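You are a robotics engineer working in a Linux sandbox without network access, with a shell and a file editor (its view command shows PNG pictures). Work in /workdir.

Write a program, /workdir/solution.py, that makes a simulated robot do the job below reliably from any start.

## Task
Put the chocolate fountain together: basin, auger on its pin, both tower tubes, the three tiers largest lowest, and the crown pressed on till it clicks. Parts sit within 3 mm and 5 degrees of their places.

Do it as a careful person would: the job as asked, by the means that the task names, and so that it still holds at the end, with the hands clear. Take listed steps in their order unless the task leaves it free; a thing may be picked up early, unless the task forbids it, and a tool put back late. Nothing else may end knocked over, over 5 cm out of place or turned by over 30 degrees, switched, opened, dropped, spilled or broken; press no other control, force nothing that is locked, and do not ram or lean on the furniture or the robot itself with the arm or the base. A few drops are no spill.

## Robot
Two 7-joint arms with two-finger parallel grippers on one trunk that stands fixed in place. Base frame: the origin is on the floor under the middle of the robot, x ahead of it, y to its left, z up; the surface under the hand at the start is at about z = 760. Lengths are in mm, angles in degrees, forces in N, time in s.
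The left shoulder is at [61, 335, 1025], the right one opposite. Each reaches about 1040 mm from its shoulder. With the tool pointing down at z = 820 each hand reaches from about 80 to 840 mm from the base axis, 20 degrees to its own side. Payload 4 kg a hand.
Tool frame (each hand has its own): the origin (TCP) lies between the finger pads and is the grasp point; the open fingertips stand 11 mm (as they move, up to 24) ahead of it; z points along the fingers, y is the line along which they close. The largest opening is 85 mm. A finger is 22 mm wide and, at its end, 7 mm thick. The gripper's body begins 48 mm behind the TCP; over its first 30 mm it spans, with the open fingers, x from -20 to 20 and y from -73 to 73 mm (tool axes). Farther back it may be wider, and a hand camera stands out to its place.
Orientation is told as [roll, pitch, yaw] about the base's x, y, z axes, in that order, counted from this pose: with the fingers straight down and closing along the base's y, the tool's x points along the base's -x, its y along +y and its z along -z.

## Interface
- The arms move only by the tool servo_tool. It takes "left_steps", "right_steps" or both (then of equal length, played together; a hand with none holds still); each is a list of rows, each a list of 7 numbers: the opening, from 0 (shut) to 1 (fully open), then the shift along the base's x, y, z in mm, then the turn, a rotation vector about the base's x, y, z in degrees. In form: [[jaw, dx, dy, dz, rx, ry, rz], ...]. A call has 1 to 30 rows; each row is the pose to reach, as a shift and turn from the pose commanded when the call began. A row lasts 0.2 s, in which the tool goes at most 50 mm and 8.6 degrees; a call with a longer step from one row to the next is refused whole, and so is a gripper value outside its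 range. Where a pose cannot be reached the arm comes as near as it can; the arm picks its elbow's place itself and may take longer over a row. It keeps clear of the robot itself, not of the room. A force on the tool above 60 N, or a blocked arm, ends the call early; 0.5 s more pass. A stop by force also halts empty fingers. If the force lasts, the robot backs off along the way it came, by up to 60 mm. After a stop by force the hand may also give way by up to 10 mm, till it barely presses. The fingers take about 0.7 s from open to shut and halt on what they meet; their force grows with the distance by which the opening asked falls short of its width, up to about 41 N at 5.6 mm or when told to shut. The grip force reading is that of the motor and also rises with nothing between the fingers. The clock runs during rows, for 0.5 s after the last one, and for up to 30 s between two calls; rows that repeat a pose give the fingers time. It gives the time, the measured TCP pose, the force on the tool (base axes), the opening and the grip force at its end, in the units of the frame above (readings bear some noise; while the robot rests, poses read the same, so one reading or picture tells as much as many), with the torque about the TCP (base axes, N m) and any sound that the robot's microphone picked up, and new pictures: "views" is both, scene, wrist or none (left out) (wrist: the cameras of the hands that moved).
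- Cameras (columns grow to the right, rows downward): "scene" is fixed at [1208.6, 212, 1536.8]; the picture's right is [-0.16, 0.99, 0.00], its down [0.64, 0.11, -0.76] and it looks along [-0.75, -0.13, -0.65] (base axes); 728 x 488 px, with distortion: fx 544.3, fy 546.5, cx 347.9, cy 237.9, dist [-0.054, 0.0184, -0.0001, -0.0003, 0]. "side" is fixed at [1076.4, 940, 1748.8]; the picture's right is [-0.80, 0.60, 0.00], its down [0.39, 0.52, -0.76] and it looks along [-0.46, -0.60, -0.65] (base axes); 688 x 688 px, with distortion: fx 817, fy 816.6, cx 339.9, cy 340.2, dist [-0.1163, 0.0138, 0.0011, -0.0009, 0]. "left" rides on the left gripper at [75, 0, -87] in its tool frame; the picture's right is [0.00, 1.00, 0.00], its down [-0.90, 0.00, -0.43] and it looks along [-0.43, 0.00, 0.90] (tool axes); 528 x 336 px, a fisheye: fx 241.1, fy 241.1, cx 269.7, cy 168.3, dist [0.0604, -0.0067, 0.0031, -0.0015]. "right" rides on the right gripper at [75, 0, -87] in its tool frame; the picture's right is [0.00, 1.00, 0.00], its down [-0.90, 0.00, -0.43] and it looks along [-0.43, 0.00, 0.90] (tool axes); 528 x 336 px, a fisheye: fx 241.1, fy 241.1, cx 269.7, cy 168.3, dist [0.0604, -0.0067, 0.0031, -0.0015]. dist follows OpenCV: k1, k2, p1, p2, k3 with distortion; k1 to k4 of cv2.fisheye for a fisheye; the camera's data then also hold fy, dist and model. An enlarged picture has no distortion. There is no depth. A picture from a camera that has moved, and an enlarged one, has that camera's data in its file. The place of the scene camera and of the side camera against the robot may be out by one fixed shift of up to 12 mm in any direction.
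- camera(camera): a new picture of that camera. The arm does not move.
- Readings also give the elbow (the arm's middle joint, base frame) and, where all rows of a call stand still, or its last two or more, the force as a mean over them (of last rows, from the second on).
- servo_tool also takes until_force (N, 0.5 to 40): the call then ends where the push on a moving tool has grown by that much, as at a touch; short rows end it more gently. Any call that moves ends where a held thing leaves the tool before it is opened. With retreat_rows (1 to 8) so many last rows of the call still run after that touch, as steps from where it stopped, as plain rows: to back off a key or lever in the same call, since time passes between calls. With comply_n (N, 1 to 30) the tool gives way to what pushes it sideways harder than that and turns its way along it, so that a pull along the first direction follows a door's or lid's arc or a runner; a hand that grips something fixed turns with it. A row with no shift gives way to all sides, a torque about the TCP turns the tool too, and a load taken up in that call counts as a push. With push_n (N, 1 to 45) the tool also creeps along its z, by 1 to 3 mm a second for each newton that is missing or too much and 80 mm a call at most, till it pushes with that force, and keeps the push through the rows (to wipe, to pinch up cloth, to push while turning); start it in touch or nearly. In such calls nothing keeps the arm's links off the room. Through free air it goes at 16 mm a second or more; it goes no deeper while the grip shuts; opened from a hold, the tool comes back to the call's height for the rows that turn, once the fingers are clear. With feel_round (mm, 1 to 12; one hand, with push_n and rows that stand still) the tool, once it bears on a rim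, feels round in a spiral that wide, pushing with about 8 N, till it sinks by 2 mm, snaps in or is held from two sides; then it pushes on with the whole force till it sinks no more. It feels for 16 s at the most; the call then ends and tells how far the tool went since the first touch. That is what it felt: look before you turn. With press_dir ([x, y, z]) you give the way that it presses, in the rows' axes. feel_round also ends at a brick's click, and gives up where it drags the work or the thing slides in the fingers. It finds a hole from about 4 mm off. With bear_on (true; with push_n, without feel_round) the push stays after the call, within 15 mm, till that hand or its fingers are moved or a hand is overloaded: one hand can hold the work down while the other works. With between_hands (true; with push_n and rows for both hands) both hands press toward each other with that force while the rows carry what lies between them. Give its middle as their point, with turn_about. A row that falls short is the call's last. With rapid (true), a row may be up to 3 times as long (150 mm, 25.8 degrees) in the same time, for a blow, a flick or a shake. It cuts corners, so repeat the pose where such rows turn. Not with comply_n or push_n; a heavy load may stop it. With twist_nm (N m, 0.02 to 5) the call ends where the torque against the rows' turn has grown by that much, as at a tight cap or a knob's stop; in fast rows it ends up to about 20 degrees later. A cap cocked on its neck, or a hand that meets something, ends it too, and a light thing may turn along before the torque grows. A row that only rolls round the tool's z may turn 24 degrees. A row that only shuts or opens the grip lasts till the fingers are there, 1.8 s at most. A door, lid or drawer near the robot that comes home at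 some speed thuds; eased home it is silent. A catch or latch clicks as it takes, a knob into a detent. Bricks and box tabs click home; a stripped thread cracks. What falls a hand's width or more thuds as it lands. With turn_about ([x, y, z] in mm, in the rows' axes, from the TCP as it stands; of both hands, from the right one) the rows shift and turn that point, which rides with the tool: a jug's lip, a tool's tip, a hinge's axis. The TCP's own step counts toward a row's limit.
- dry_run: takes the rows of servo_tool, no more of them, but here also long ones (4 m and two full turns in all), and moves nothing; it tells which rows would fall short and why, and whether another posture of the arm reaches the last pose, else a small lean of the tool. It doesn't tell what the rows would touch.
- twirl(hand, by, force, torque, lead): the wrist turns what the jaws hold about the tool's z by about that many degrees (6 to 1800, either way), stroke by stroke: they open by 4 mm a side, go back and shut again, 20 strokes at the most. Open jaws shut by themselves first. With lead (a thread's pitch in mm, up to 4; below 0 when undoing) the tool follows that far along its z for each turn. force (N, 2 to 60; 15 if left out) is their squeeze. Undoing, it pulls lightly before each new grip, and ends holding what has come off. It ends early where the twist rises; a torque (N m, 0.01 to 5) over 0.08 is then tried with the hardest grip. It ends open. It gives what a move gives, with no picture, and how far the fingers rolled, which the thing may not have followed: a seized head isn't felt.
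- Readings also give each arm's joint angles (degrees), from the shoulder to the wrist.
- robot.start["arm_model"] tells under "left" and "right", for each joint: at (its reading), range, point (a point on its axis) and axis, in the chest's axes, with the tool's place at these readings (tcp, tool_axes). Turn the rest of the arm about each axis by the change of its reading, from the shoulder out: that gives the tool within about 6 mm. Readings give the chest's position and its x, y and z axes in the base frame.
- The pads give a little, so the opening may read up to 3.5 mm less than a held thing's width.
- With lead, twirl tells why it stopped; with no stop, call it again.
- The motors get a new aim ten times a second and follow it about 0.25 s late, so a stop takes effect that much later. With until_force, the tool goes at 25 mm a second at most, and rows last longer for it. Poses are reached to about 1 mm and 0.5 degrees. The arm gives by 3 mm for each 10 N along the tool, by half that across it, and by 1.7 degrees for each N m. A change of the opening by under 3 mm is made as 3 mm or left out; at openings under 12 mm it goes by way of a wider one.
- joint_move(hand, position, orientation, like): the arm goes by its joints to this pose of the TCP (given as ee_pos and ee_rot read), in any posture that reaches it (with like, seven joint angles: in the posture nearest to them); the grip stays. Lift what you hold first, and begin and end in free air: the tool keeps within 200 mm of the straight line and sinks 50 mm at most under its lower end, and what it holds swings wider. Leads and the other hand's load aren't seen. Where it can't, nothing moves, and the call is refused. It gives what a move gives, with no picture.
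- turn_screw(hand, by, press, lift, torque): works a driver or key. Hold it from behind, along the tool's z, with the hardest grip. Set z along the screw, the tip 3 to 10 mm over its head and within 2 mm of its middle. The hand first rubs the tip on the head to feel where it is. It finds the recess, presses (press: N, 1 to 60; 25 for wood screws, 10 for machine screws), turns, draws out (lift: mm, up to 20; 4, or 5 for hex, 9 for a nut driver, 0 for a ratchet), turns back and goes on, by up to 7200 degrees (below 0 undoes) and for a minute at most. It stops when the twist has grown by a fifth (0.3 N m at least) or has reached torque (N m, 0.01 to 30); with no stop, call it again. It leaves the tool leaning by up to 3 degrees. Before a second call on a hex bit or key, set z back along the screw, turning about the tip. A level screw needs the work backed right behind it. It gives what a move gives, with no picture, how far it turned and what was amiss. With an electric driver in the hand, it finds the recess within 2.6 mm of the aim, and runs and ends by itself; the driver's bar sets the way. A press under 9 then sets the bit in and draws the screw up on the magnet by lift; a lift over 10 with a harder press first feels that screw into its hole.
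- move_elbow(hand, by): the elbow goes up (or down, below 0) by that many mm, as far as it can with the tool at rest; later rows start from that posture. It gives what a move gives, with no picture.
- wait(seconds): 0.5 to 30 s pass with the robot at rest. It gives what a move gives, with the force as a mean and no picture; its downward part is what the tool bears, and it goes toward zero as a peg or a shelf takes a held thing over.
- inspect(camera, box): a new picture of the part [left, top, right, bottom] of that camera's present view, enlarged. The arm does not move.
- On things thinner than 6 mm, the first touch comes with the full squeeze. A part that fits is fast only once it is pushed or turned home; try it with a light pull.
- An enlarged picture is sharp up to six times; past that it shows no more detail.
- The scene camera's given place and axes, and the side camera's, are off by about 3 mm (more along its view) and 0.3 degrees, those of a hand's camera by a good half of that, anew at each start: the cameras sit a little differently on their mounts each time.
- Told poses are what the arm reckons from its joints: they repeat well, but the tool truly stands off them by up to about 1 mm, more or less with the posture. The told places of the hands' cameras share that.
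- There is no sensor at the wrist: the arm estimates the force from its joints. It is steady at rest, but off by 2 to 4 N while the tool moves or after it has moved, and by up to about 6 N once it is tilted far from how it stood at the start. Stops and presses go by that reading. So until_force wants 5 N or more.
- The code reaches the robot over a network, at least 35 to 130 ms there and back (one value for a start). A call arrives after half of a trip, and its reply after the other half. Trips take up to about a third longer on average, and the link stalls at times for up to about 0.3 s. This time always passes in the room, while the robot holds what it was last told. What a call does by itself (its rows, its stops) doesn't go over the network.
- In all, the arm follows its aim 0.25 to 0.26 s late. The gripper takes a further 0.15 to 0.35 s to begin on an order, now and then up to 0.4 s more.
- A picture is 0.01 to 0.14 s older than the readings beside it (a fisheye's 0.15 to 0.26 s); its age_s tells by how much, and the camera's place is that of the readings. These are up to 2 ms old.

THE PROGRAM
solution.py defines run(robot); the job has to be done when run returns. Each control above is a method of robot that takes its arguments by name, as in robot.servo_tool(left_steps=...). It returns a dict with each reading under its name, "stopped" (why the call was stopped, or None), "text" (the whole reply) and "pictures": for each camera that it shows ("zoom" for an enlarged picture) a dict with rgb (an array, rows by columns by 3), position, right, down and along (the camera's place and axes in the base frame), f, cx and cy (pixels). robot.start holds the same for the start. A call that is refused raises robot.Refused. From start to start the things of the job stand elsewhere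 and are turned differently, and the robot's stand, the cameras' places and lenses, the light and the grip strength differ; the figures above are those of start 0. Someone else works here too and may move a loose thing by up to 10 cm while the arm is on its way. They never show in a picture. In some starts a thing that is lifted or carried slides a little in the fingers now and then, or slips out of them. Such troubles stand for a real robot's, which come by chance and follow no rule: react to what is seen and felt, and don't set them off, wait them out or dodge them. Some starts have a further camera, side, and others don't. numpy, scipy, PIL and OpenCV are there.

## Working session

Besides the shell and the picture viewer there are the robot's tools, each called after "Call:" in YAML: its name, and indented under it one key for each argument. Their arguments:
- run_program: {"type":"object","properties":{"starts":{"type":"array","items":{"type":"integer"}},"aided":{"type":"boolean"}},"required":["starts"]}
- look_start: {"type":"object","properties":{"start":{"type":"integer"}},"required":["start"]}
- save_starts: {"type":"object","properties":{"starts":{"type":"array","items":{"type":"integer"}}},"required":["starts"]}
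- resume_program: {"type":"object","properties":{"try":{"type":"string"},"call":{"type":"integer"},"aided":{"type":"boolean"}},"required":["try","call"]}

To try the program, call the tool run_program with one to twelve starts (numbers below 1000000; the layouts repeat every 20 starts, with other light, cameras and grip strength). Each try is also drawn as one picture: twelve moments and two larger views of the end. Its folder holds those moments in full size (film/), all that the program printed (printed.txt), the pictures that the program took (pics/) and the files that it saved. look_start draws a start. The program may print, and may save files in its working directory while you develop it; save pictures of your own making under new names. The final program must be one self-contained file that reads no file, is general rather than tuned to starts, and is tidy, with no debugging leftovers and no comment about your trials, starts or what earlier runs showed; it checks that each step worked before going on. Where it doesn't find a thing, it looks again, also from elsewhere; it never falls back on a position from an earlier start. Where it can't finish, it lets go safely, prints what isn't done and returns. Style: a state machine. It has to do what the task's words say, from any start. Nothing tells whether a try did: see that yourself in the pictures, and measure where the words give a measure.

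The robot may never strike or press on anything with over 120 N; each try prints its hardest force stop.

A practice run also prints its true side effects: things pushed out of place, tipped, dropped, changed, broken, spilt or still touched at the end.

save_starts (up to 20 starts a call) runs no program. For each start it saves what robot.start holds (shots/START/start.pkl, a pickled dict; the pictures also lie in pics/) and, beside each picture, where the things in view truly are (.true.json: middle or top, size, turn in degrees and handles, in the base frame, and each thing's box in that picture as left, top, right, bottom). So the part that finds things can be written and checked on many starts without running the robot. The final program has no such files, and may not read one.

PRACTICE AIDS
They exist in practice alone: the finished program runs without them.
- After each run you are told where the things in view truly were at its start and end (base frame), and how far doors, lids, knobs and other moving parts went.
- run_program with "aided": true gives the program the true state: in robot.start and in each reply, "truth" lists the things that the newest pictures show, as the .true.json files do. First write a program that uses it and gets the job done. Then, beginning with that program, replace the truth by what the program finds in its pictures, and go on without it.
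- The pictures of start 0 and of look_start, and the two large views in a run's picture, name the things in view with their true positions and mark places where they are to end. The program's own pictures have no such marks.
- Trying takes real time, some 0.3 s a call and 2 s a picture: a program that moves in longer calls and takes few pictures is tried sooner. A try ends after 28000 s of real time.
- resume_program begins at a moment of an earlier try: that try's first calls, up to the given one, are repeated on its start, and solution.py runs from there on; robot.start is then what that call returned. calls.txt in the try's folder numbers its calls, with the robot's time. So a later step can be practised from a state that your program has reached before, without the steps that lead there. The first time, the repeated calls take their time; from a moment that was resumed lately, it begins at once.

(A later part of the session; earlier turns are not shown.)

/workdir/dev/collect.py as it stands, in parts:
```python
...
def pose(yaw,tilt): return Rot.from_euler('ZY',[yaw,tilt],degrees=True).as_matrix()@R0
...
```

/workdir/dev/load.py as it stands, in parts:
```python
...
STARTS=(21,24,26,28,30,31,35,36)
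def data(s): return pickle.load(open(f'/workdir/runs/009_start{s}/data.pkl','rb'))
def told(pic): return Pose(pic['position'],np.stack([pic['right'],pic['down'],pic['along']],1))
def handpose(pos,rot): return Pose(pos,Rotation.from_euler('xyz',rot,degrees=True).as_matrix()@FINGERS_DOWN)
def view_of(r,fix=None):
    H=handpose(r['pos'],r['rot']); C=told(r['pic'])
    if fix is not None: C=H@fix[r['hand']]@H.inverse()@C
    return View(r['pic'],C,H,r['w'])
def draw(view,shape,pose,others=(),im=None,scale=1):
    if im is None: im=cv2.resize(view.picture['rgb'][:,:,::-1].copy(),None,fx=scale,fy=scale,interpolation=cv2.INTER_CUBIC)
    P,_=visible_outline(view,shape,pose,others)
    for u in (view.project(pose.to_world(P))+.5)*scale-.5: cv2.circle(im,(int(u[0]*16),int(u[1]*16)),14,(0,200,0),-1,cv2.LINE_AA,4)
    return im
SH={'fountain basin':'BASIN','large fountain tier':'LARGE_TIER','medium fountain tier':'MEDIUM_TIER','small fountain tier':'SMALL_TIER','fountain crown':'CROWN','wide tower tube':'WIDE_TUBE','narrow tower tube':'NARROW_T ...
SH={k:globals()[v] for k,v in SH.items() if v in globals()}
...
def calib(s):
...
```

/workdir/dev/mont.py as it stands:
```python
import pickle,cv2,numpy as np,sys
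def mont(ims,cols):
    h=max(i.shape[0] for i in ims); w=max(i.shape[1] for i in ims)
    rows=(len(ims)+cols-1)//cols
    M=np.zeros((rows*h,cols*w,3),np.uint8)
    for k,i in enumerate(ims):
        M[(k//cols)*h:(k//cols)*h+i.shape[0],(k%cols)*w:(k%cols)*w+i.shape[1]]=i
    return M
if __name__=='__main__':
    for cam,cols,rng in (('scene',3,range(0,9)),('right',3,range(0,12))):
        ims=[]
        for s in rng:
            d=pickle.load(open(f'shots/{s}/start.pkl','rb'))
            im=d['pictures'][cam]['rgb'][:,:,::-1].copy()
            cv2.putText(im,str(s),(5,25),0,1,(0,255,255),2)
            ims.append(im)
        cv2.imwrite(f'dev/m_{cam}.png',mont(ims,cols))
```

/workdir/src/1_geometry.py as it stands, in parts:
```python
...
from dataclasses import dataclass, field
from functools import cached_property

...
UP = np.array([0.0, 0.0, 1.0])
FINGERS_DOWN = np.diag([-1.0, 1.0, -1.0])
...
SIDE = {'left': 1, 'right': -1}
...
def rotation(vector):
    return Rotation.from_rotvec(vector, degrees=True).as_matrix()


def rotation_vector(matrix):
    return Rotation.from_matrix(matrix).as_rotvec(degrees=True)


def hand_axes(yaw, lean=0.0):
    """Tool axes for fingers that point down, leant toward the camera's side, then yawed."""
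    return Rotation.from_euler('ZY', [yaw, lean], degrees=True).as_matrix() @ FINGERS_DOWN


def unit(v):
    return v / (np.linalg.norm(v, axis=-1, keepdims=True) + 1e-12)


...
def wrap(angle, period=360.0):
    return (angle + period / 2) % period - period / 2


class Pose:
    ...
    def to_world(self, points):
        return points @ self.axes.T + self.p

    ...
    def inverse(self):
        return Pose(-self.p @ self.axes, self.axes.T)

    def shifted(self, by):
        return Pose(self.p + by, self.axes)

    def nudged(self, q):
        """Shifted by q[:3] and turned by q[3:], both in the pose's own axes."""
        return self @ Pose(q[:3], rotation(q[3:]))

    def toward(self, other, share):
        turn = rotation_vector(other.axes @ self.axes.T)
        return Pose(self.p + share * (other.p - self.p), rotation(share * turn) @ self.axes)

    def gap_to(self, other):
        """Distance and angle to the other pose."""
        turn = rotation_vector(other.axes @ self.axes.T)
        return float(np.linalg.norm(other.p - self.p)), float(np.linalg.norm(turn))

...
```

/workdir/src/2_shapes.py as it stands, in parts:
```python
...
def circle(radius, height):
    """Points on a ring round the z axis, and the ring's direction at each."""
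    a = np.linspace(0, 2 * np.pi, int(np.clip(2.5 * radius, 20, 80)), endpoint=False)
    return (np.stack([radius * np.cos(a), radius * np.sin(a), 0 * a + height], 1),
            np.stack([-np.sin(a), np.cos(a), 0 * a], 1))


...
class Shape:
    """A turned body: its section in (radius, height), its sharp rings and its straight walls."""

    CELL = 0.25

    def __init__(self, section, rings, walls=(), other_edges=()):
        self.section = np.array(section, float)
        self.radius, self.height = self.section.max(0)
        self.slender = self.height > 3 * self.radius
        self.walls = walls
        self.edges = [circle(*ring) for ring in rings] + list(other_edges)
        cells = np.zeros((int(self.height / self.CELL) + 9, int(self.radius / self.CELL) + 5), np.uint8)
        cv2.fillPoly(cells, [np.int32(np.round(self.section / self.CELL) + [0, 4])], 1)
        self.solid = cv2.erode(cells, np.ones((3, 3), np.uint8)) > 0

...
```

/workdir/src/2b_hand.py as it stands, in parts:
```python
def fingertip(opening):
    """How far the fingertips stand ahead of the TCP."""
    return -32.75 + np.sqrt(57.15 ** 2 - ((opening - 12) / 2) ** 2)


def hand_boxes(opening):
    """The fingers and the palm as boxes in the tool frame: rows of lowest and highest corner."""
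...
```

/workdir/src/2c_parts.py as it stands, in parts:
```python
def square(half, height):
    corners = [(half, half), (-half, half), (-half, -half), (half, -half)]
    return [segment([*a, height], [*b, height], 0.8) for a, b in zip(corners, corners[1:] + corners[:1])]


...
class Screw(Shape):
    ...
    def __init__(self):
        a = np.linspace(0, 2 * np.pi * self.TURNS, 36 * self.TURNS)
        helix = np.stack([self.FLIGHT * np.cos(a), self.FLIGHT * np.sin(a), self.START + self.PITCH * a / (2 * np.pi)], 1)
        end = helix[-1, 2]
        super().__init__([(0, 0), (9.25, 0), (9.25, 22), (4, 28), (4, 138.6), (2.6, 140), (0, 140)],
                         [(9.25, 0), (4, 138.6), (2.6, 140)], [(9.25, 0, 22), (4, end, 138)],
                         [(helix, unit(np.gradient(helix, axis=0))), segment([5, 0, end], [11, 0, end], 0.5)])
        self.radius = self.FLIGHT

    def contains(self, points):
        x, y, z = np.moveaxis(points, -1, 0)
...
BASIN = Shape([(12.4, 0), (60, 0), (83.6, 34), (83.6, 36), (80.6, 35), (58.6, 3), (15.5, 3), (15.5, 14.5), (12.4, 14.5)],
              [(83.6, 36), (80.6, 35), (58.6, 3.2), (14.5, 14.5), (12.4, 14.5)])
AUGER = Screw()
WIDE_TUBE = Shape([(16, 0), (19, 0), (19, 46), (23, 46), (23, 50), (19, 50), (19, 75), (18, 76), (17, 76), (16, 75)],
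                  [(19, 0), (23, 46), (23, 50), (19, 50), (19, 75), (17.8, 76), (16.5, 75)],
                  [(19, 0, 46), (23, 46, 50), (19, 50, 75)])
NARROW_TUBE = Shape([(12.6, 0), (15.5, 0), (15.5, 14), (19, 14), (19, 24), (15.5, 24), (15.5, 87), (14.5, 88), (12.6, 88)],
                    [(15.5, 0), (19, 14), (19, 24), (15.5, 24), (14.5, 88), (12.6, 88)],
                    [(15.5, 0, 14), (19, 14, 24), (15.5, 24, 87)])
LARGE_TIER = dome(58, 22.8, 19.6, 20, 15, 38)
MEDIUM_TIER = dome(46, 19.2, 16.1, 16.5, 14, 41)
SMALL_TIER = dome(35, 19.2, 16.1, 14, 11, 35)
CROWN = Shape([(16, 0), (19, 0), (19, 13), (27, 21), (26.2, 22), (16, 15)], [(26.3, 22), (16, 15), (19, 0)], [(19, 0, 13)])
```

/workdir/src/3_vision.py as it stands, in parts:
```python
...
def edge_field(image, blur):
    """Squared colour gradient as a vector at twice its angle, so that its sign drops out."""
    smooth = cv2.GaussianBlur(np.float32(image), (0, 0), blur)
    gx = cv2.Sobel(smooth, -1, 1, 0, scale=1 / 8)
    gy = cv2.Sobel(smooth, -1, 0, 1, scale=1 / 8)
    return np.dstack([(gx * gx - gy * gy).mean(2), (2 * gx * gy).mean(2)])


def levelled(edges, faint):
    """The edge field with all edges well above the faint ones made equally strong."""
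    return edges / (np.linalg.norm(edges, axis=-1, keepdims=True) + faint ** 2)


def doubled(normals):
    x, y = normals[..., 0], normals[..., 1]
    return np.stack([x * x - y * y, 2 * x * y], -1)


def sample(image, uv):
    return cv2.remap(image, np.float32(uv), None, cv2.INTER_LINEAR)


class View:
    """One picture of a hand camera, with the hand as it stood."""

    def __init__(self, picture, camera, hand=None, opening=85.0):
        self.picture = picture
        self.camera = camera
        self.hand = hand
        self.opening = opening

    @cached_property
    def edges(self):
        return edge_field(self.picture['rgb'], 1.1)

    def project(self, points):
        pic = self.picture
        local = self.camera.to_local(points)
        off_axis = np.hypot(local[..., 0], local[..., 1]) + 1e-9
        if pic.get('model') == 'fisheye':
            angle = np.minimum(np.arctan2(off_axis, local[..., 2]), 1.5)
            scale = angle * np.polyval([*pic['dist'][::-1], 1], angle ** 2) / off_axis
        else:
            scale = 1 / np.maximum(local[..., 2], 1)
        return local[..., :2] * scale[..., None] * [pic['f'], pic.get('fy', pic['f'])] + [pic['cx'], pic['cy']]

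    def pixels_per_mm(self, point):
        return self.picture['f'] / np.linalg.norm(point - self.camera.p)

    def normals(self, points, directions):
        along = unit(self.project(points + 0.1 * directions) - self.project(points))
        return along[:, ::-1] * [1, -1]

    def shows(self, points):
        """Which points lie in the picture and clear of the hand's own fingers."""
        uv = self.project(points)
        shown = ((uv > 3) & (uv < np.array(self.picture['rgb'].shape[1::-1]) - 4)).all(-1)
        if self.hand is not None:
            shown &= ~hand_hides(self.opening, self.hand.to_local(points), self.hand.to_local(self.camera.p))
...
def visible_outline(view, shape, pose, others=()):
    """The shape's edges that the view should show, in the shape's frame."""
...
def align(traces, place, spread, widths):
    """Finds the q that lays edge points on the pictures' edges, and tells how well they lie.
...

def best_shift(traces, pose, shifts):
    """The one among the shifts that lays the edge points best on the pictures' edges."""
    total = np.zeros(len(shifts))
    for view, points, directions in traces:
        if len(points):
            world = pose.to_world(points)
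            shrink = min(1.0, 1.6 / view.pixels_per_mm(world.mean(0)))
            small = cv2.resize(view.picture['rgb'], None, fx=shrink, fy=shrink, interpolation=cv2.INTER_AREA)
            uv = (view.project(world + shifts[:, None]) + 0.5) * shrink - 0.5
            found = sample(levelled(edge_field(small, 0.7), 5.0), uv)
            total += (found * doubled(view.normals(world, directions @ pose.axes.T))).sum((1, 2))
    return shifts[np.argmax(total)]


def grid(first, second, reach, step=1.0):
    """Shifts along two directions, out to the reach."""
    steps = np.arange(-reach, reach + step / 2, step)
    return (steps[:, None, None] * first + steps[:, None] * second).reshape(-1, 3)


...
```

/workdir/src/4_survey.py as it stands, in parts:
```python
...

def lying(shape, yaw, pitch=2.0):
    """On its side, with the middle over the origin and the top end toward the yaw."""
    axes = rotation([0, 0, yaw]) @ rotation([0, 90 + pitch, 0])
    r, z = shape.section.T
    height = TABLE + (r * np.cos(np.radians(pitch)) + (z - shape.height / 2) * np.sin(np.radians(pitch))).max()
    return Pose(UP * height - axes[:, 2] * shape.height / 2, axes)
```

```bash
cd /workdir; python3 - <<'E'
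p='/workdir/src/4_survey.py'; s=open(p).read()
s=s[:s.index("def lying(")]+'''def lying(shape, yaw):
    """On its side as it comes to rest, with the middle over the origin and the top end toward the yaw."""
    pitches = np.radians(np.arange(-8, 8, 0.25))[:, None]
    r, z = shape.envelope.T
    heights = (r * np.cos(pitches) + (z - shape.height / 2) * np.sin(pitches)).max(1)
    axes = rotation([0, 0, yaw]) @ rotation([0, 90 + np.degrees(pitches[heights.argmin(), 0]), 0])
    return Pose(UP * (TABLE + heights.min()) - axes[:, 2] * shape.height / 2, axes)


'''
open(p,'w').write(s)
p='/workdir/src/2_shapes.py'; s=open(p).read()
s=s.replace("        self.section = np.array(section, float)\n        self.radius, self.height = self.section.max(0)\n","        self.section = self.envelope = np.array(section, float)\n        self.radius, self.height = self.section.max(0)\n")
open(p,'w').write(s)
p='/workdir/src/2c_parts.py'; s=open(p).read()
s=s.replace("        self.radius = self.FLIGHT\n","        self.radius = self.FLIGHT\n        self.envelope = np.vstack([self.section[:3], [(self.FLIGHT, self.START), (self.FLIGHT, end), (4, end)], self.section[4:]])\n")
open(p,'w').write(s)
E
cd dev; cat > t8.py <<'E'
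from load import *
X,Y=np.eye(3)[:2]; ims=[]
for s in STARTS:
    D=data(s); fix=calib(s)
    for n in ('wide tower tube','narrow tower tube'):
        rs=[r for r in D['look'] if r['name']==n]
        t=(rs[0]['truth'] or [D['T'][n]])[0]; c=np.array(t['centre'],float)
        if t['tilt']<5: continue
        sh=SH[n]; print(t)
        for r in rs:
            v=view_of(r,fix); out=[]
            for y in range(0,360,5):
                P0=lying(sh,y).shifted([c[0],c[1],0]); P,m=fit([v],sh,P0,[.5,2,2,5,1,0],grid(X,Y,6)); out.append((round(m,2),y,P.to_world(UP*sh.height/2)-c,P))
            out.sort(key=lambda o:-o[0]); print(s,n,out[0][:3],[o[:2] for o in out[1:6]])
            ims.append(draw(v,sh,out[0][3])[100:430,64:464])
cv2.imwrite('e1.png',mont(ims,4))
E
time python3 t8.py
```

```text
{'name': 'narrow tower tube', 'centre': [514.0, -353.0, 777.0], 'size': [38.0, 38.0, 88.0], 'yaw': 178.0, 'tilt': 93, 'foot_top_z': [752.0, 803.0]}
24 narrow tower tube (0.45, 270, array([-0.89, -1.  ,  0.71])) [(0.26, 85), (0.24, 90), (0.21, 175), (0.21, 180), (0.21, 275)]
24 narrow tower tube (0.33, 270, array([-6.23,  0.54,  0.76])) [(0.21, 85), (0.21, 265), (0.21, 275), (0.17, 80), (0.15, 95)]
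{'name': 'narrow tower tube', 'centre': [660.0, -343.0, 777.0], 'size': [38.0, 38.0, 88.0], 'yaw': -109.0, 'tilt': 93, 'foot_top_z': [752.0, 803.0]}
30 narrow tower tube (0.34, 340, array([ 0.62, -1.32,  0.73])) [(0.25, 165), (0.24, 160), (0.22, 345), (0.16, 350), (0.15, 155)]
30 narrow tower tube (0.36, 340, array([-0.45, -0.74,  0.74])) [(0.23, 160), (0.23, 345), (0.2, 335), (0.17, 155), (0.16, 350)]
{'name': 'narrow tower tube', 'centre': [567.0, -225.0, 777.0], 'size': [38.0, 38.0, 88.0], 'yaw': 79.0, 'tilt': 93, 'foot_top_z': [748.0, 807.0]}
35 narrow tower tube (0.37, 350, array([0.06, 0.56, 0.85])) [(0.36, 355), (0.2, 265), (0.19, 260), (0.16, 85), (0.15, 255)]
35 narrow tower tube (0.43, 355, array([-1.2 ,  1.13,  0.87])) [(0.42, 350), (0.25, 265), (0.24, 260), (0.18, 170), (0.16, 0)]
{'name': 'wide tower tube', 'centre': [626.0, -286.0, 782.0], 'size': [46.0, 46.0, 76.0], 'yaw': 26.0, 'tilt': 85, 'foot_top_z': [746.0, 818.0]}
36 wide tower tube (0.31, 300, array([-1.17, -0.9 ,  0.22])) [(0.28, 305), (0.22, 30), (0.19, 25), (0.18, 125), (0.16, 295)]
36 wide tower tube (0.45, 300, array([-1.06,  0.39,  0.22])) [(0.19, 295), (0.18, 290), (0.18, 305), (0.16, 310), (0.13, 35)]
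real	0m20.483s
user	0m20.347s
sys	0m0.200s
```

View /workdir/dev/e1.png

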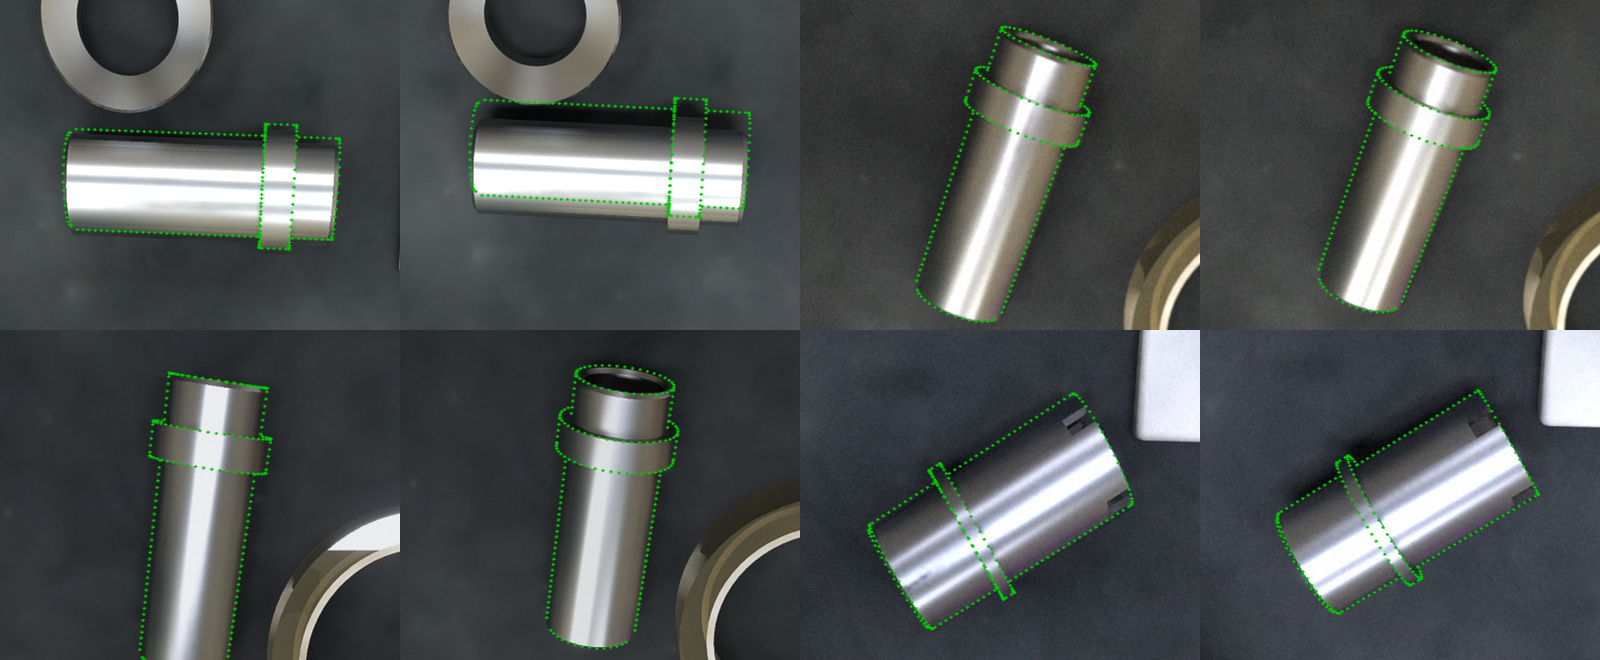

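```bash
cd /workdir; python3 - <<'E'
p='/workdir/src/3_vision.py'; s=open(p).read()
s=s[:s.index("def best_shift(")]+'''def shift_scores(traces, pose, shifts):
    """Roughly how well the edge points lie on the pictures' edges after each of the shifts."""
    total, count = np.zeros(len(shifts)), 1
    for view, points, directions in traces:
        if len(points):
            world = pose.to_world(points)
            shrink = 1 / np.ceil(view.pixels_per_mm(world.mean(0)) / 2)
            uv = (view.project(world + shifts[:, None]) + 0.5) * shrink - 0.5
            found = sample(view.coarse_edges(shrink), uv)
            total += (found * doubled(view.normals(world, directions @ pose.axes.T))).sum((1, 2))
            count += len(points)
    return total / count


def grid(first, second, reach, step=1.0):
    """Shifts along two directions, out to the reach."""
    steps = np.arange(-reach, reach + step / 2, step)
    return (steps[:, None, None] * first + steps[:, None] * second).reshape(-1, 3)


def level_grid(reach):
    return grid(*np.eye(3)[:2], reach)


FINE = (1.0, 1.0, 0.7, 0.7, 0.5, 0.5, 0.35, 0.35, 0.35)


def fit(views, shape, guesses, shifts, spread, others=(), tries=5):
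    """The pose near one of the guesses at which the shape's edges match the views best, and the match (0 to 1).

    spread is the doubt that the shifts leave, in the pose's own axes: three shifts and three turns.
    """
    def traces(pose):
        return [(view, *visible_outline(view, shape, pose, others)) for view in views]

    starts = []
    for guess in guesses:
        scores = shift_scores(traces(guess), guess, shifts)
        for _ in range(3):
            best = scores.argmax()
            starts.append((scores[best], guess.shifted(shifts[best])))
            scores[np.linalg.norm(shifts - shifts[best], axis=1) < 2.5] = -1
    middle = Pose(UP * shape.height / 2)
    results = []
    for score, start in sorted(starts, key=lambda s: -s[0])[:tries]:
        if score > -1:
            def place(q, view=None, start=start):
                return (start @ middle).nudged(q) @ middle.inverse()

            q, match = align(traces(start), place, spread, FINE)
            results.append((place(q), match))
    return max(results, key=lambda result: result[1])


'''
s=s.replace('''        self.opening = opening

''','''        self.opening = opening
        self.shrunk = {}

''',1).replace('''    def project(self, points):''','''    def coarse_edges(self, shrink):
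        if shrink not in self.shrunk:
            small = cv2.resize(self.picture['rgb'], None, fx=shrink, fy=shrink, interpolation=cv2.INTER_AREA)
            self.shrunk[shrink] = levelled(edge_field(small, 0.7), 3.0)
        return self.shrunk[shrink]

    def project(self, points):''')
open(p,'w').write(s)
E
cd dev; cat > t8.py <<'E'
from load import *
import time
ims=[]; rng=np.random.default_rng(0)
for s in STARTS:
    D=data(s); fix=calib(s)
    for n in ('wide tower tube','narrow tower tube','auger'):
        rs=[r for r in D['look'] if r['name']==n]
        t=(rs[0]['truth'] or [D['T'][n]])[0]; c=np.array(t['centre'],float)
        if t['tilt']<5 and n!='auger': continue
        sh=SH[n]
        for rr in ([rs[0]],[rs[1]],rs)[n=='auger':]:
            vs=[view_of(r,fix) for r in rr]; t0=time.time(); e=np.r_[rng.uniform(-3,3,2),0]
            if n=='auger':
                P,m=fit(vs,sh,[Pose([c[0],c[1],772]+e,rotation([0,0,y])) for y in range(0,360,20)],level_grid(5),[1,1,1,.3,.3,10],tries=8)
                print(s,n,len(vs),round(m,2),P.p-[c[0],c[1],772],round(wrap(P.yaw-t['yaw']),1),round(time.time()-t0,1))
            else:
                y0=t['yaw']+(90 if 0 else -90)
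                P,m=fit(vs,sh,[lying(sh,y0+y+f).shifted([c[0],c[1],0]+e) for y in range(-10,11,4) for f in (0,180)],level_grid(7),[.5,1.5,1.5,3,.5,0],tries=8)
                print(s,n,len(vs),round(m,2),P.to_world(UP*sh.height/2)-c,P.z,round(time.time()-t0,1))
E
time python3 t8.py
```

```text
21 auger 1 0.59 [-0.73  0.82 -0.04] 1.4 0.4
21 auger 2 0.49 [-0.13  0.85 -1.56] 1.4 0.7
24 narrow tower tube 1 0.45 [-0.9  -1.02  0.69] [-0.04 -1.   -0.06] 0.3
24 narrow tower tube 1 0.48 [-0.16  0.12  1.05] [-0.04 -1.   -0.06] 0.3
24 narrow tower tube 2 0.34 [-0.66  0.07  1.85] [-0.04 -1.   -0.06] 0.5
24 auger 1 0.61 [ 0.76  0.21 -0.22] 1.5 0.4
24 auger 2 0.41 [0.62 0.19 0.14] 0.6 0.5
26 auger 1 0.6 [-0.03 -1.41 -0.06] 1.0 0.4
26 auger 2 0.54 [-0.1  -1.4   0.43] 1.0 0.7
28 auger 1 0.6 [-0.02  1.54 -0.1 ] 1.3 0.3
28 auger 2 0.52 [ 0.5   1.47 -1.44] 1.5 0.5
30 narrow tower tube 1 0.34 [ 0.58 -1.34  0.74] [ 0.94 -0.34 -0.05] 0.2
30 narrow tower tube 1 0.36 [-0.5  -0.7   0.74] [ 0.94 -0.34 -0.05] 0.2
30 narrow tower tube 2 0.27 [-0.24 -0.92  0.83] [ 0.94 -0.34 -0.05] 0.3
30 auger 1 0.57 [ 0.87  0.84 -0.14] 2.0 0.2
30 auger 2 0.45 [ 1.04  0.79 -0.68] 1.8 0.5
31 auger 1 0.62 [-0.34  0.89 -0.05] 1.7 0.2
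31 auger 2 0.46 [ 0.39  0.79 -2.3 ] 1.9 0.5
35 narrow tower tube 1 0.37 [0.06 0.56 0.85] [ 0.99 -0.13 -0.06] 0.2
35 narrow tower tube 1 0.43 [-1.17  1.13  0.84] [ 0.99 -0.13 -0.06] 0.2
35 narrow tower tube 2 0.3 [-0.31  0.79 -0.01] [ 0.99 -0.14 -0.05] 0.3
35 auger 1 0.61 [ 0.69  0.58 -0.11] 1.7 0.2
35 auger 2 0.49 [0.49 0.55 0.5 ] 1.4 0.4
36 wide tower tube 1 0.31 [-1.2  -0.92  0.25] [ 0.51 -0.86  0.09] 0.2
36 wide tower tube 1 0.45 [-1.05  0.38  0.2 ] [ 0.51 -0.85  0.09] 0.2
36 wide tower tube 2 0.26 [-1.49 -0.26 -0.08] [ 0.49 -0.87  0.09] 0.4
36 auger 1 0.6 [-0.12  0.   -0.3 ] 1.6 0.2
36 auger 2 0.49 [ 0.02  0.03 -0.93] 1.4 0.4
real	0m10.334s
user	0m10.246s
sys	0m0.248s
```

```bash
cd /workdir; cat >> src/2b_hand.py <<'E'
WRIST_BOXES = np.array([[[-38, -38, -260], [38, 38, -105]], [[-55, -25, -122], [-28, 25, -87]],
                        [[38, -15, -125], [98, 15, -87]], [[30, -46, -167], [76, 46, -143]],
                        [[-55, -60, -365], [55, 60, -260]]])


@cache
def hand_points(opening):
    """Points all over the hand and wrist, in the tool frame."""
    points = []
    for low, high in np.vstack([hand_boxes(opening), WRIST_BOXES]):
        spacing = 7 if high[2] > -30 else 18
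        counts = np.int32(np.ceil((high - low) / spacing)) + 1
        cells = np.indices(counts).reshape(3, -1).T
        outside = ((cells == 0) | (cells == counts - 1)).any(1)
        points.append(low + (high - low) * cells[outside] / (counts - 1))
    return np.vstack(points)


E
sed -i 's/from functools import cached_property/from functools import cache, cached_property/' src/1_geometry.py
python3 - <<'E'
p='/workdir/src/2_shapes.py'; s=open(p).read()
s=s.rstrip('\n')+'''

    @cached_property
    def distances(self):
        free = np.ones((int(self.height) + 2 * self.AROUND, int(self.radius) + self.AROUND), np.uint8)
        cv2.fillPoly(free, [np.int32(np.round(self.envelope) + [0, self.AROUND])], 0)
        return ndimage.distance_transform_edt(free)

    def distance(self, points):
        """How far the points are from the body, up to AROUND."""
        column = np.minimum(np.hypot(points[..., 0], points[..., 1]), self.distances.shape[1] - 1)
        row = np.clip(points[..., 2] + self.AROUND, 0, self.distances.shape[0] - 1)
        return self.distances[np.int32(row + 0.5), np.int32(column + 0.5)]

    @cached_property
    def surface(self):
        return np.vstack([circle(r, z)[0][::2] for r, z in self.envelope if r > 0.4 * self.radius])


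'''
s=s.replace("    CELL = 0.25\n","    CELL, AROUND = 0.25, 80\n")
open(p,'w').write(s)
E
cat >> src/2c_parts.py <<'E'
@dataclass(frozen=True)
class Grip:
    """The hand leans from the part's axis, and the axis crosses a point of the pads at that height."""

    lean: float
    height: float
    across: float = 0.0         # the point of the pads: along the tool's x, and back from the tips
    depth: float = 0.0

    def hand(self, width, spin):
        """The hand's pose in the part's frame."""
        axes = hand_axes(spin, self.lean)
        return Pose(UP * self.height - axes @ [self.across, 0, fingertip(width) - self.depth], axes)


@dataclass(frozen=True, eq=False)
class Part:
    name: str
    shape: Shape
    width: float                # where the fingers take it
    seat: float                 # height of its foot over the base's foot, once it is in place
    grips: tuple                # for when it stands
    side_grips: tuple = ()      # for when it lies


def leaning(height):
    """A grip that leaves the axis free above the part, so that the tower can pass by the palm."""
    return Grip(45, height, -11)


def from_the_side(height, depth):
    """Grips for a part that lies, which keep the pads above that height."""
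    grips = []
    for lean in (60, 75, 90, -60, -75):
        cos, sin = np.cos(np.radians(lean)), abs(np.sin(np.radians(lean)))
        back = (depth - 11 * cos) / sin
        grips.append(Grip(lean, height + 11 * sin + back * cos, 0, back))
    return tuple(grips)


PARTS = (Part('basin', BASIN, 31, 50, (Grip(0, 4.5),)),
         Part('auger', AUGER, 8, 66, (Grip(0, 122.5),), from_the_side(122.5, 8.5)),
         Part('wide tube', WIDE_TUBE, 38, 53, (leaning(52.5),), from_the_side(52.5, 14)),
         Part('narrow tube', NARROW_TUBE, 31, 115, (Grip(0, 57), leaning(55)), from_the_side(48, 11.5)),
         Part('large tier', LARGE_TIER, 46, 88, (leaning(22),)),
         Part('medium tier', MEDIUM_TIER, 38, 125, (Grip(0, 22), leaning(20))),
         Part('small tier', SMALL_TIER, 38, 155, (Grip(0, 18), leaning(17))),
         Part('crown', CROWN, 54, 192, (Grip(0, 9),)))


E
cat > src/5_arm.py <<'E'
# ---------------------------------------------------------------------------- the arms

CEILING = 1060.0                # a hand that keeps above this clears everything on the table


class Trouble(Exception):
    """A step did not go as planned."""


class Dropped(Trouble):
    """The part has left the fingers."""


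class Kinematics:
    """An arm's joints, to judge poses before going there and to choose the posture for them."""

    EASY = np.array([10, 25, -30, 75, 10, 85, 0.0])
    ROOM = np.array([25, 20, 25, 15, 25, 12, 35.0])

    def __init__(self, model, chest):
        self.at, self.limits = np.array(model['at']), np.array(model['range'])
        self.points = chest.to_world(np.array(model['point']))
        self.axes = unit(np.array(model['axis'])) @ chest.axes.T
        self.tool = chest @ Pose(model['tcp'], Rotation.from_matrix(np.transpose(model['tool_axes'])).as_matrix())

    def chain(self, joints):
        """For each row of joint angles: the TCP, the tool's axes, and each joint's point and axis."""
        turn, shift = np.tile(np.eye(3), (len(joints), 1, 1)), np.zeros((len(joints), 3))
        points, axes = [], []
        for point, axis, angle in zip(self.points, self.axes, (joints - self.at).T):
            points.append(turn @ point + shift)
            axes.append(turn @ axis)
            turn = turn @ rotation(np.outer(angle, axis))
            shift = points[-1] - turn @ point
        return turn @ self.tool.p + shift, turn @ self.tool.axes, np.stack(points, 1), np.stack(axes, 1)

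    def solve(self, poses, near=None):
        """A posture for each pose (elbow up, or near the given ones) and its strain, infinite if out of reach."""
        places, frames = np.array([pose.p for pose in poses]), np.array([pose.axes for pose in poses])
        joints = np.tile(self.EASY, (len(poses), 1)) if near is None else np.array(near, float)
        low, high = self.limits[:, 0] + self.ROOM, self.limits[:, 1] - self.ROOM
        for _ in range(30):
            tcp, tool, points, axes = self.chain(joints)
            error = np.hstack([places - tcp, 5 * rotation_vector(frames @ tool.transpose(0, 2, 1))])
            slope = np.concatenate([np.radians(np.cross(axes, tcp[:, None] - points)), 5 * axes], 2)
            over = joints - joints.clip(low, high)
            weight = 0.02 * (over != 0) + [0, 0, 0.002, 0, 0, 0, 0]
            pull = -0.02 * over - 0.002 * (joints - self.EASY) * [0, 0, 1, 0, 0, 0, 0]
            step = np.linalg.solve(slope @ slope.transpose(0, 2, 1) + np.eye(7) * (weight[:, None] + 0.02),
                                   slope @ error[..., None] + pull[..., None])[..., 0]
            joints = joints + step * 25 / np.maximum(abs(step).max(1, keepdims=True), 25)
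            joints = wrap(joints) if near is None else joints
        strain = ((over / self.ROOM) ** 2).sum(1) * 10 + ((joints[:, 2] - self.EASY[2]) / 60) ** 2
        sound = (np.linalg.norm(error, axis=1) < 3) & (abs(over) < self.ROOM - 3).all(1) & (points[:, 3, 2] > 1150)
        return joints, np.where(sound, strain, np.inf)


class Arm:
    """One arm with its hand and camera."""

    def __init__(self, robot, side):
        self.robot, self.side = robot, side
        start = robot.start
        self.kinematics = Kinematics(start['arm_model'][side], Pose(start['chest position'], np.transpose(start['chest axes'])))
        self.sounds = ''
        self.note(start)
        self.jaw = min(self.opening, 85.0)
        self.lens = start['pictures'][side]
        self.told_mount = self.pose.inverse() @ self.told_camera(self.lens)
        self.mount = self.told_mount

    @staticmethod
    def told_camera(picture):
        axes = np.transpose([picture[key] for key in ('right', 'down', 'along')])
        return Pose(picture['position'], Rotation.from_matrix(axes).as_matrix())

    def note(self, reply):
        def read(name):
            return np.array(reply[f'{self.side}_{name}'], float)

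        self.pose = Pose(read('ee_pos'), Rotation.from_euler('xyz', read('ee_rot'), degrees=True).as_matrix() @ FINGERS_DOWN)
        self.opening, self.force, self.joints = float(read('grip_width')), read('force'), read('joint angles')
        self.sounds += str(reply.get('heard') or '')
        return reply

    def row(self, pose):
        turn = rotation_vector(pose.axes @ self.pose.axes.T)
        return [float(x) for x in (self.jaw / 85, *(pose.p - self.pose.p), *turn)]

    def play(self, rows, **options):
        """Plays the rows and tells whether a touch ended them."""
        stopped = self.note(self.robot.servo_tool(**{f'{self.side}_steps': rows}, **options))['stopped']
        if stopped and 'force' not in stopped and 'touch' not in stopped and 'block' not in stopped:
            raise Dropped(stopped)
        return bool(stopped)

    def slide(self, goal, step=35.0, **options):
        """Goes straight toward the goal and tells whether a touch ended the move."""
        distance, angle = self.pose.gap_to(goal)
        count = int(max(1, np.ceil(distance / step), np.ceil(angle / 7.5)))
        if count > 28:
            return self.slide(self.pose.toward(goal, 0.5), step, **options) or self.slide(goal, step, **options)
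        return self.play([self.row(self.pose.toward(goal, k / count)) for k in range(1, count + 1)], **options)

    def move(self, *goals, step=35.0, **options):
        """Goes through the goals, which must be free and in reach."""
        for goal in goals:
            if self.slide(goal, step, **options):
                raise Trouble(f'the {self.side} hand met something on its way')
            distance, angle = self.pose.gap_to(goal)
            if distance > 6 or angle > 4:
                raise Trouble(f'the {self.side} hand fell short of its goal')

    def can_follow(self, goals):
        rows = [self.row(goal) for goal in goals]
        return 'every row is in reach' in self.robot.dry_run(**{f'{self.side}_steps': rows})['text']

    def swing(self, goal, posture):
        """Goes by the joints, so as to arrive in that posture."""
        angles = Rotation.from_matrix(goal.axes @ FINGERS_DOWN).as_euler('xyz', degrees=True)
        try:
            reply = self.robot.joint_move(hand=self.side, position=goal.p.tolist(), orientation=angles.tolist(),
                                          like=[float(angle) for angle in posture])
        except self.robot.Refused as refusal:
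            raise Trouble(str(refusal))
        if self.note(reply)['stopped']:
            raise Trouble(reply['stopped'])

    def aloft(self, pose):
        """The pose raised over the ceiling, and drawn toward the shoulder as far as the reach demands."""
        lowest = pose.to_world(hand_points(85))[:, 2].min()
        raised = pose.shifted(UP * max(0, CEILING - lowest))
        wrist = raised.p - 310 * raised.z - self.kinematics.points[1]
        spare = np.sqrt(max(690 ** 2 - wrist[2] ** 2, 0)) - np.hypot(*wrist[:2])
        return raised.shifted(unit(wrist * [1, 1, 0]) * min(0, spare))

    def rise(self):
        if self.pose.to_world(hand_points(85))[:, 2].min() < CEILING - 5:
            self.slide(self.aloft(self.pose))

    def fly(self, goal, posture):
        """Takes the empty hand over everything to the goal, or to over it if it lies under the ceiling."""
        self.rise()
        above = self.aloft(goal)
        self.swing(above, self.kinematics.solve([above], [posture])[0][0])

    def set_jaw(self, opening):
        self.jaw = float(np.clip(opening, 0, 85))
        self.play([self.row(self.pose)] * 2)

    def settle(self):
        self.note(self.robot.wait(seconds=0.5))

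    def view(self, picture=None):
        """A view from where the hand is; without a picture it only tells what would be seen."""
        return View(picture or self.lens, self.pose @ self.mount, self.pose, self.opening)

    def look(self):
        self.settle()
        return self.view(self.robot.camera(camera=self.side)['pictures'][self.side])

    def look_at(self, shape, pose, margin=14.0):
        """An enlarged view of the shape at that pose."""
        self.settle()
        view = self.view()
        uv = view.project(pose.to_world(shape.surface))
        size = np.array(self.lens['rgb'].shape[1::-1])
        half = np.clip(np.ptp(uv, axis=0).max() / 2 + margin * view.pixels_per_mm(pose.p), 40, size[1] / 2 - 2)
        middle = np.clip((uv.min(0) + uv.max(0)) / 2, half + 1, size - half - 1)
        box = [int(x) for x in (*(middle - half), *(middle + half))]
        return self.view(self.robot.inspect(camera=self.side, box=box)['pictures']['zoom'])

    def aim(self, target, axes, distance, inward):
        """The hand's pose that puts the target that far from the camera and that many degrees toward the fingers."""
        sight = np.array([-np.sin(np.radians(inward)), 0, np.cos(np.radians(inward))])
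        return Pose(target - axes @ (self.mount.p + distance * sight), axes)


E
cat > dev/t9.py <<'E'
from load import *
import time
class Rb: pass
for s in (0,3,5):
    r=Rb(); r.start=pickle.load(open(f'../shots/{s}/start.pkl','rb'))
    for h in SIDE:
        a=Arm(r,h); k=a.kinematics
        print(s,h,a.told_mount.p,k.chain(a.joints[None])[0]-a.pose.p, k.tool.gap_to(a.pose))
r.start=pickle.load(open(f'../shots/5/start.pkl','rb'))
for h in SIDE:
    a=Arm(r,h); k=a.kinematics; t0=time.time()
    poses=[Pose([480,SIDE[h]*100,z],hand_axes(SIDE[h]*u,l)) for z,l in ((1080,0),(880,45),(930,75)) for u in range(0,360,45)]
    J,c=k.solve(poses); print(time.time()-t0)
    if h=='right':
        for j,cc,e in zip(J,c,k.chain(J)[2][:,3]): print(j.round(),round(cc,1),e.round())
    else: print(c)
print(len(hand_points(60)))
D=data(26); z=D['look'][0]; H=handpose(z['pos'],z['rot']); m=H.inverse()@told(z['pic']); print(m.p,m.axes)
E
cd dev; python3 t9.py
```

```text
0 left [ 75.    -0.81 -88.4 ] [[-0.01  0.16  0.12]] (0.17432443316988586, 0.046378970258730674)
0 right [ 75.95   0.58 -87.13] [[ 0.01 -0.27 -0.54]] (0.09104271524954301, 0.04510509372397462)
3 left [ 74.94   1.23 -88.43] [[-0.56 -0.94 -0.3 ]] (0.3314838614473552, 0.030439538944132063)
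3 right [ 74.55  -0.6  -87.43] [[ 0.36 -0.49 -0.16]] (0.21193356317487985, 0.05050060263301871)
5 left [ 74.3    0.75 -88.1 ] [[0.37 0.2  0.19]] (0.44461209160334964, 0.0512684800464061)
5 right [ 75.   -0.6 -87.2] [[-0.09  0.12  0.29]] (0.10962382952616216, 0.035319489091795504)
0.019538164138793945
[0.02 0.01 0.   0.   0.   0.   0.01 2.92 4.4  0.02 0.09 1.78 0.34 0.09 0.47  inf  inf 0.02 0.11  inf  inf 1.44  inf  inf]
0.018314838409423828
[  7.  27. -37.  70.  16.  88. 138.] 0.0 [ 250. -314. 1400.]
[  8.  27. -34.  70.  15.  87.  94.] 0.0 [ 246. -309. 1402.]
[ 10.  26. -32.  70.  14.  87.  50.] 0.0 [ 242. -305. 1404.]
[ 11.  26. -30.  70.  13.  87.   6.] 0.0 [ 240. -302. 1404.]
[ 12.  26. -28.  70.  12.  87. -38.] 0.0 [ 238. -300. 1405.]
[ 13.  25. -26.  70.  11.  87. -83.] 0.0 [ 235. -297. 1406.]
[  14.   25.  -24.   70.   10.   87. -127.] 0.0 [ 233. -293. 1407.]
[  42.   24.   22.   72.   -9.   86. -156.] 2.9 [ 190. -220. 1410.]
[  8.  70. -39.  43.  12. 113. 143.] 4.3 [ 451. -279. 1173.]
[-11.  58. -39.  75.  -8.  77. 120.] 0.0 [ 406. -407. 1252.]
[-30.  47. -48. 110. -23.  31. 104.] 0.1 [ 323. -488. 1313.]
[-12.  33. -37. 136.   7. -24.  24.] 1.8 [ 277. -384. 1382.]
[  25.   33.  -31.  131.  107.   50. -146.] 0.3 [ 266. -239. 1381.]
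[  43.   42.  -18.  101.   61.   70. -142.] 0.1 [ 268. -141. 1338.]
[  45.   56.   -4.   66.   31.   95. -146.] 0.5 [ 309.  -88. 1263.]
[  41.   69.   28.   39.  -10.  118. -157.] inf [ 358.  -75. 1176.]
[ 17.  89. -98.   5.  45. 151. 126.] inf [ 466. -217. 1038.]
[-14.  71. -39.  61. -24.  99. 124.] 0.0 [ 444. -432. 1163.]
[-41.  62. -50. 110. -48.  44. 139.] 0.1 [ 336. -578. 1225.]
[-28.  63. -49. 150.  21. -69.  48.] inf [ 384. -512. 1223.]
[  25.   62.  -53.  140.  121.  118. -164.] inf [ 398. -178. 1225.]
[  64.   52.   -0.   98.   66.   86. -152.] 1.4 [ 208.  -32. 1283.]
[  55.   71.   10.   47.   39.  120. -135.] inf [ 294.   -7. 1158.]
[  33.   87.  -66.   11.   77.  159. -169.] inf [ 418. -110. 1050.]
1662
[ 74.95   0.96 -88.33] [[ 0.   -0.9  -0.43]
 [ 1.   -0.    0.  ]
 [-0.   -0.43  0.9 ]]
```

```bash
cd /workdir/dev; cat > t10.py <<'E'
from load import *
for s in (26,28):
  D=data(s)
  for h in SIDE:
    for r in D['survey']+D['calib']+D['look']:
        if r['hand']==h:
            H=handpose(r['pos'],r['rot']); m=H.inverse()@Arm.told_camera(r['pic'])
            if s==26 and h=='left': print(m.p, rotation_vector(m.axes), r['pos'], r['rot'])
    M=np.array([np.r_[m.p,rotation_vector(m.axes)] for m in [handpose(r['pos'],r['rot']).inverse()@Arm.told_camera(r['pic']) for r in D['survey']+D['calib']+D['look'] if r['hand']==h]])
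    print(s,h,M.mean(0),M.std(0))
print(repr(D['look'][0]['pic']['right']),D['look'][0]['pic']['right'].tolist(),D['look'][0]['pic']['down'].tolist())
E
python3 t10.py
```

```text
[ 75.     1.08 -88.2 ] [-20.16 -20.04  88.44] [349.8, 129.7, 1070.1] [-0.1, 0.0, 0.1]
[ 74.32   0.77 -88.1 ] [-20.1  -20.1   88.38] [350.0, 430.4, 1070.1] [0.1, 0.0, 29.8]
[ 74.78   1.13 -88.17] [-20.04 -20.04  88.37] [580.5, 429.4, 1069.5] [0.2, 0.1, 15.3]
[ 74.91   0.75 -88.01] [-20.15 -19.99  88.35] [579.9, 130.1, 1070.0] [-0.3, 0.0, -0.3]
[ 75.34  -1.02 -88.1 ] [-19.85 -19.94  88.39] [579.7, 131.0, 1069.7] [0.2, -0.3, 179.9]
[ 75.16  -1.07 -87.97] [-19.9  -19.93  88.43] [580.2, 430.5, 1070.1] [0.0, 0.1, -179.9]
[ 75.2   -0.59 -87.96] [-19.9  -20.02  88.44] [330.1, 80.5, 1068.0] [-0.1, -0.2, -179.8]
[ 75.24  -0.79 -88.29] [-19.83 -19.94  88.39] [330.4, 21.1, 957.7] [-0.1, -0.3, -179.8]
[ 74.99  -0.35 -88.74] [-19.93 -20.11  88.41] [345.5, 12.5, 990.5] [-0.2, 44.2, 89.6]
[ 74.71   0.9  -88.24] [-20.06 -20.07  88.36] [479.8, 19.4, 948.1] [0.2, 0.2, 0.3]
[ 74.75   0.76 -88.13] [-20.03 -20.01  88.37] [480.7, 19.6, 1067.3] [-0.2, -0.1, -0.1]
[ 74.95   0.96 -88.33] [-20.06 -20.04  88.37] [522.0, 212.3, 1059.8] [-0.2, -0.1, -0.1]
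[ 74.9    0.97 -88.1 ] [-20.13 -20.09  88.42] [483.4, 403.1, 1059.5] [0.0, 0.0, -0.1]
26 left [ 74.94   0.27 -88.18 -20.01 -20.03  88.39] [0.26 0.84 0.2  0.11 0.06 0.03]
26 right [ 74.83  -0.22 -87.53 -20.03 -20.    88.38] [0.43 0.41 0.19 0.08 0.05 0.03]
28 left [ 75.28  -0.16 -88.02 -20.03 -19.97  88.33] [0.44 0.68 0.28 0.1  0.05 0.03]
28 right [ 75.28   0.26 -87.45 -20.04 -19.95  88.32] [0.28 0.47 0.16 0.07 0.04 0.03]
array([0., 1., 0.]) [0.0032, 1.0, 0.0038] [0.9031, -0.0045, 0.4293]
```

```bash
cd /workdir/dev; cat > t10.py <<'E'
from load import *
res={}
for s in STARTS:
  D=data(s); B=np.array(D['T']['chocolate fountain base']['centre']); B[2]=760
  for h in SIDE:
    rs=[r for r in D['calib'] if r['hand']==h]
    M0=handpose(rs[0]['pos'],rs[0]['rot']).inverse()@Arm.told_camera(rs[0]['pic']); M0=Pose([75,0,-87],rotation([-20,-20,88.37]))
    for mode in 'ab':
        views=[]
        for r in rs:
            H=handpose(r['pos'],r['rot']); C=Arm.told_camera(r['pic'])
            views.append(View(r['pic'],C if mode=='a' else H@M0,H,r['w']))
        pose=Pose(B)
        def place(q,v): return v.camera@Pose([0,0,0]).nudged(q[:6]).inverse()@v.camera.inverse()@pose.shifted(q[6:9])
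        q,m=align([(v,*visible_outline(v,BASE,pose)) for v in views],place,[2,2,2,.2,.2,.2,3,3,1],(3,3,3,2,2,2)+FINE)
        res.setdefault((h,mode),[]).append([*q[6:9],m])
    d=[(Arm.told_camera(r['pic']).p-(handpose(r['pos'],r['rot'])@M0).p) for r in rs]
    print(s,h,np.array(res[h,'a'][-1]),np.array(res[h,'b'][-1]),np.mean(d,0),np.std(d,0))
for k,v in res.items(): print(k,np.mean(v,0),np.sqrt(np.mean(np.square(v),0)))
E
python3 t10.py
```

```text
21 left [1.07 0.78 1.5  0.83] [0.17 0.17 0.07 0.84] [0.88 0.52 1.16] [0.15 0.18 0.11]
21 right [-0.29  0.78  0.84  0.86] [-0.39  1.31  0.59  0.85] [-0.14 -0.77  0.5 ] [0.11 0.11 0.19]
24 left [-0.44  0.08  1.36  0.87] [0.07 0.33 0.6  0.87] [-0.91 -0.14  1.13] [0.08 0.17 0.16]
24 right [ 0.92 -0.07  0.84  0.88] [ 0.18 -0.48  0.78  0.88] [0.35 0.47 0.4 ] [0.08 0.19 0.09]
26 left [0.78 1.07 1.43 0.87] [0.17 0.12 0.99 0.84] [0.27 0.85 1.17] [0.05 0.21 0.12]
26 right [ 0.43 -1.17  0.66  0.85] [-0.6  -0.82 -0.25  0.79] [ 0.54 -0.45  0.47] [0.11 0.1  0.22]
28 left [-0.61  0.03  2.14  0.82] [-0.47  0.2   0.61  0.79] [-0.31 -0.68  1.1 ] [0.07 0.11 0.19]
28 right [-0.09  1.27  0.37  0.87] [-0.06  0.21  0.47  0.87] [-0.13  0.64  0.47] [0.07 0.2  0.11]
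30 left [1.04 1.28 1.07 0.86] [0.24 0.26 0.28 0.8 ] [0.86 0.68 1.06] [0.04 0.19 0.21]
30 right [ 0.05 -0.13  0.76  0.81] [0.25 0.43 0.9  0.83] [ 0.02 -0.83  0.51] [0.27 0.12 0.16]
31 left [-0.12 -0.3   1.37  0.83] [0.14 0.24 0.65 0.8 ] [-0.38 -0.85  1.04] [0.12 0.22 0.15]
31 right [-0.61  0.77  1.28  0.82] [-0.42 -0.15  0.77  0.83] [-0.23  0.7   0.35] [0.17 0.1  0.07]
35 left [-0.67 -1.43  0.87  0.88] [-1.03 -0.49  0.27  0.83] [ 0.4  -1.08  1.23] [0.12 0.23 0.14]
35 right [0.06 0.4  0.95 0.87] [0.74 0.   0.4  0.85] [-0.72  0.17  0.45] [0.16 0.13 0.11]
36 left [0.77 1.09 0.83 0.83] [0.12 0.53 0.57 0.86] [0.46 0.71 1.13] [0.29 0.23 0.17]
36 right [-0.22 -0.29  0.57  0.84] [-0.48  0.44  0.7   0.84] [ 0.04 -0.64  0.38] [0.23 0.31 0.12]
('left', 'a') [0.23 0.33 1.32 0.85] [0.75 0.92 1.38 0.85]
('left', 'b') [-0.07  0.17  0.51  0.83] [0.42 0.32 0.57 0.83]
('right', 'a') [0.03 0.2  0.78 0.85] [0.44 0.75 0.82 0.85]
('right', 'b') [-0.1   0.12  0.54  0.84] [0.44 0.62 0.64 0.84]
```

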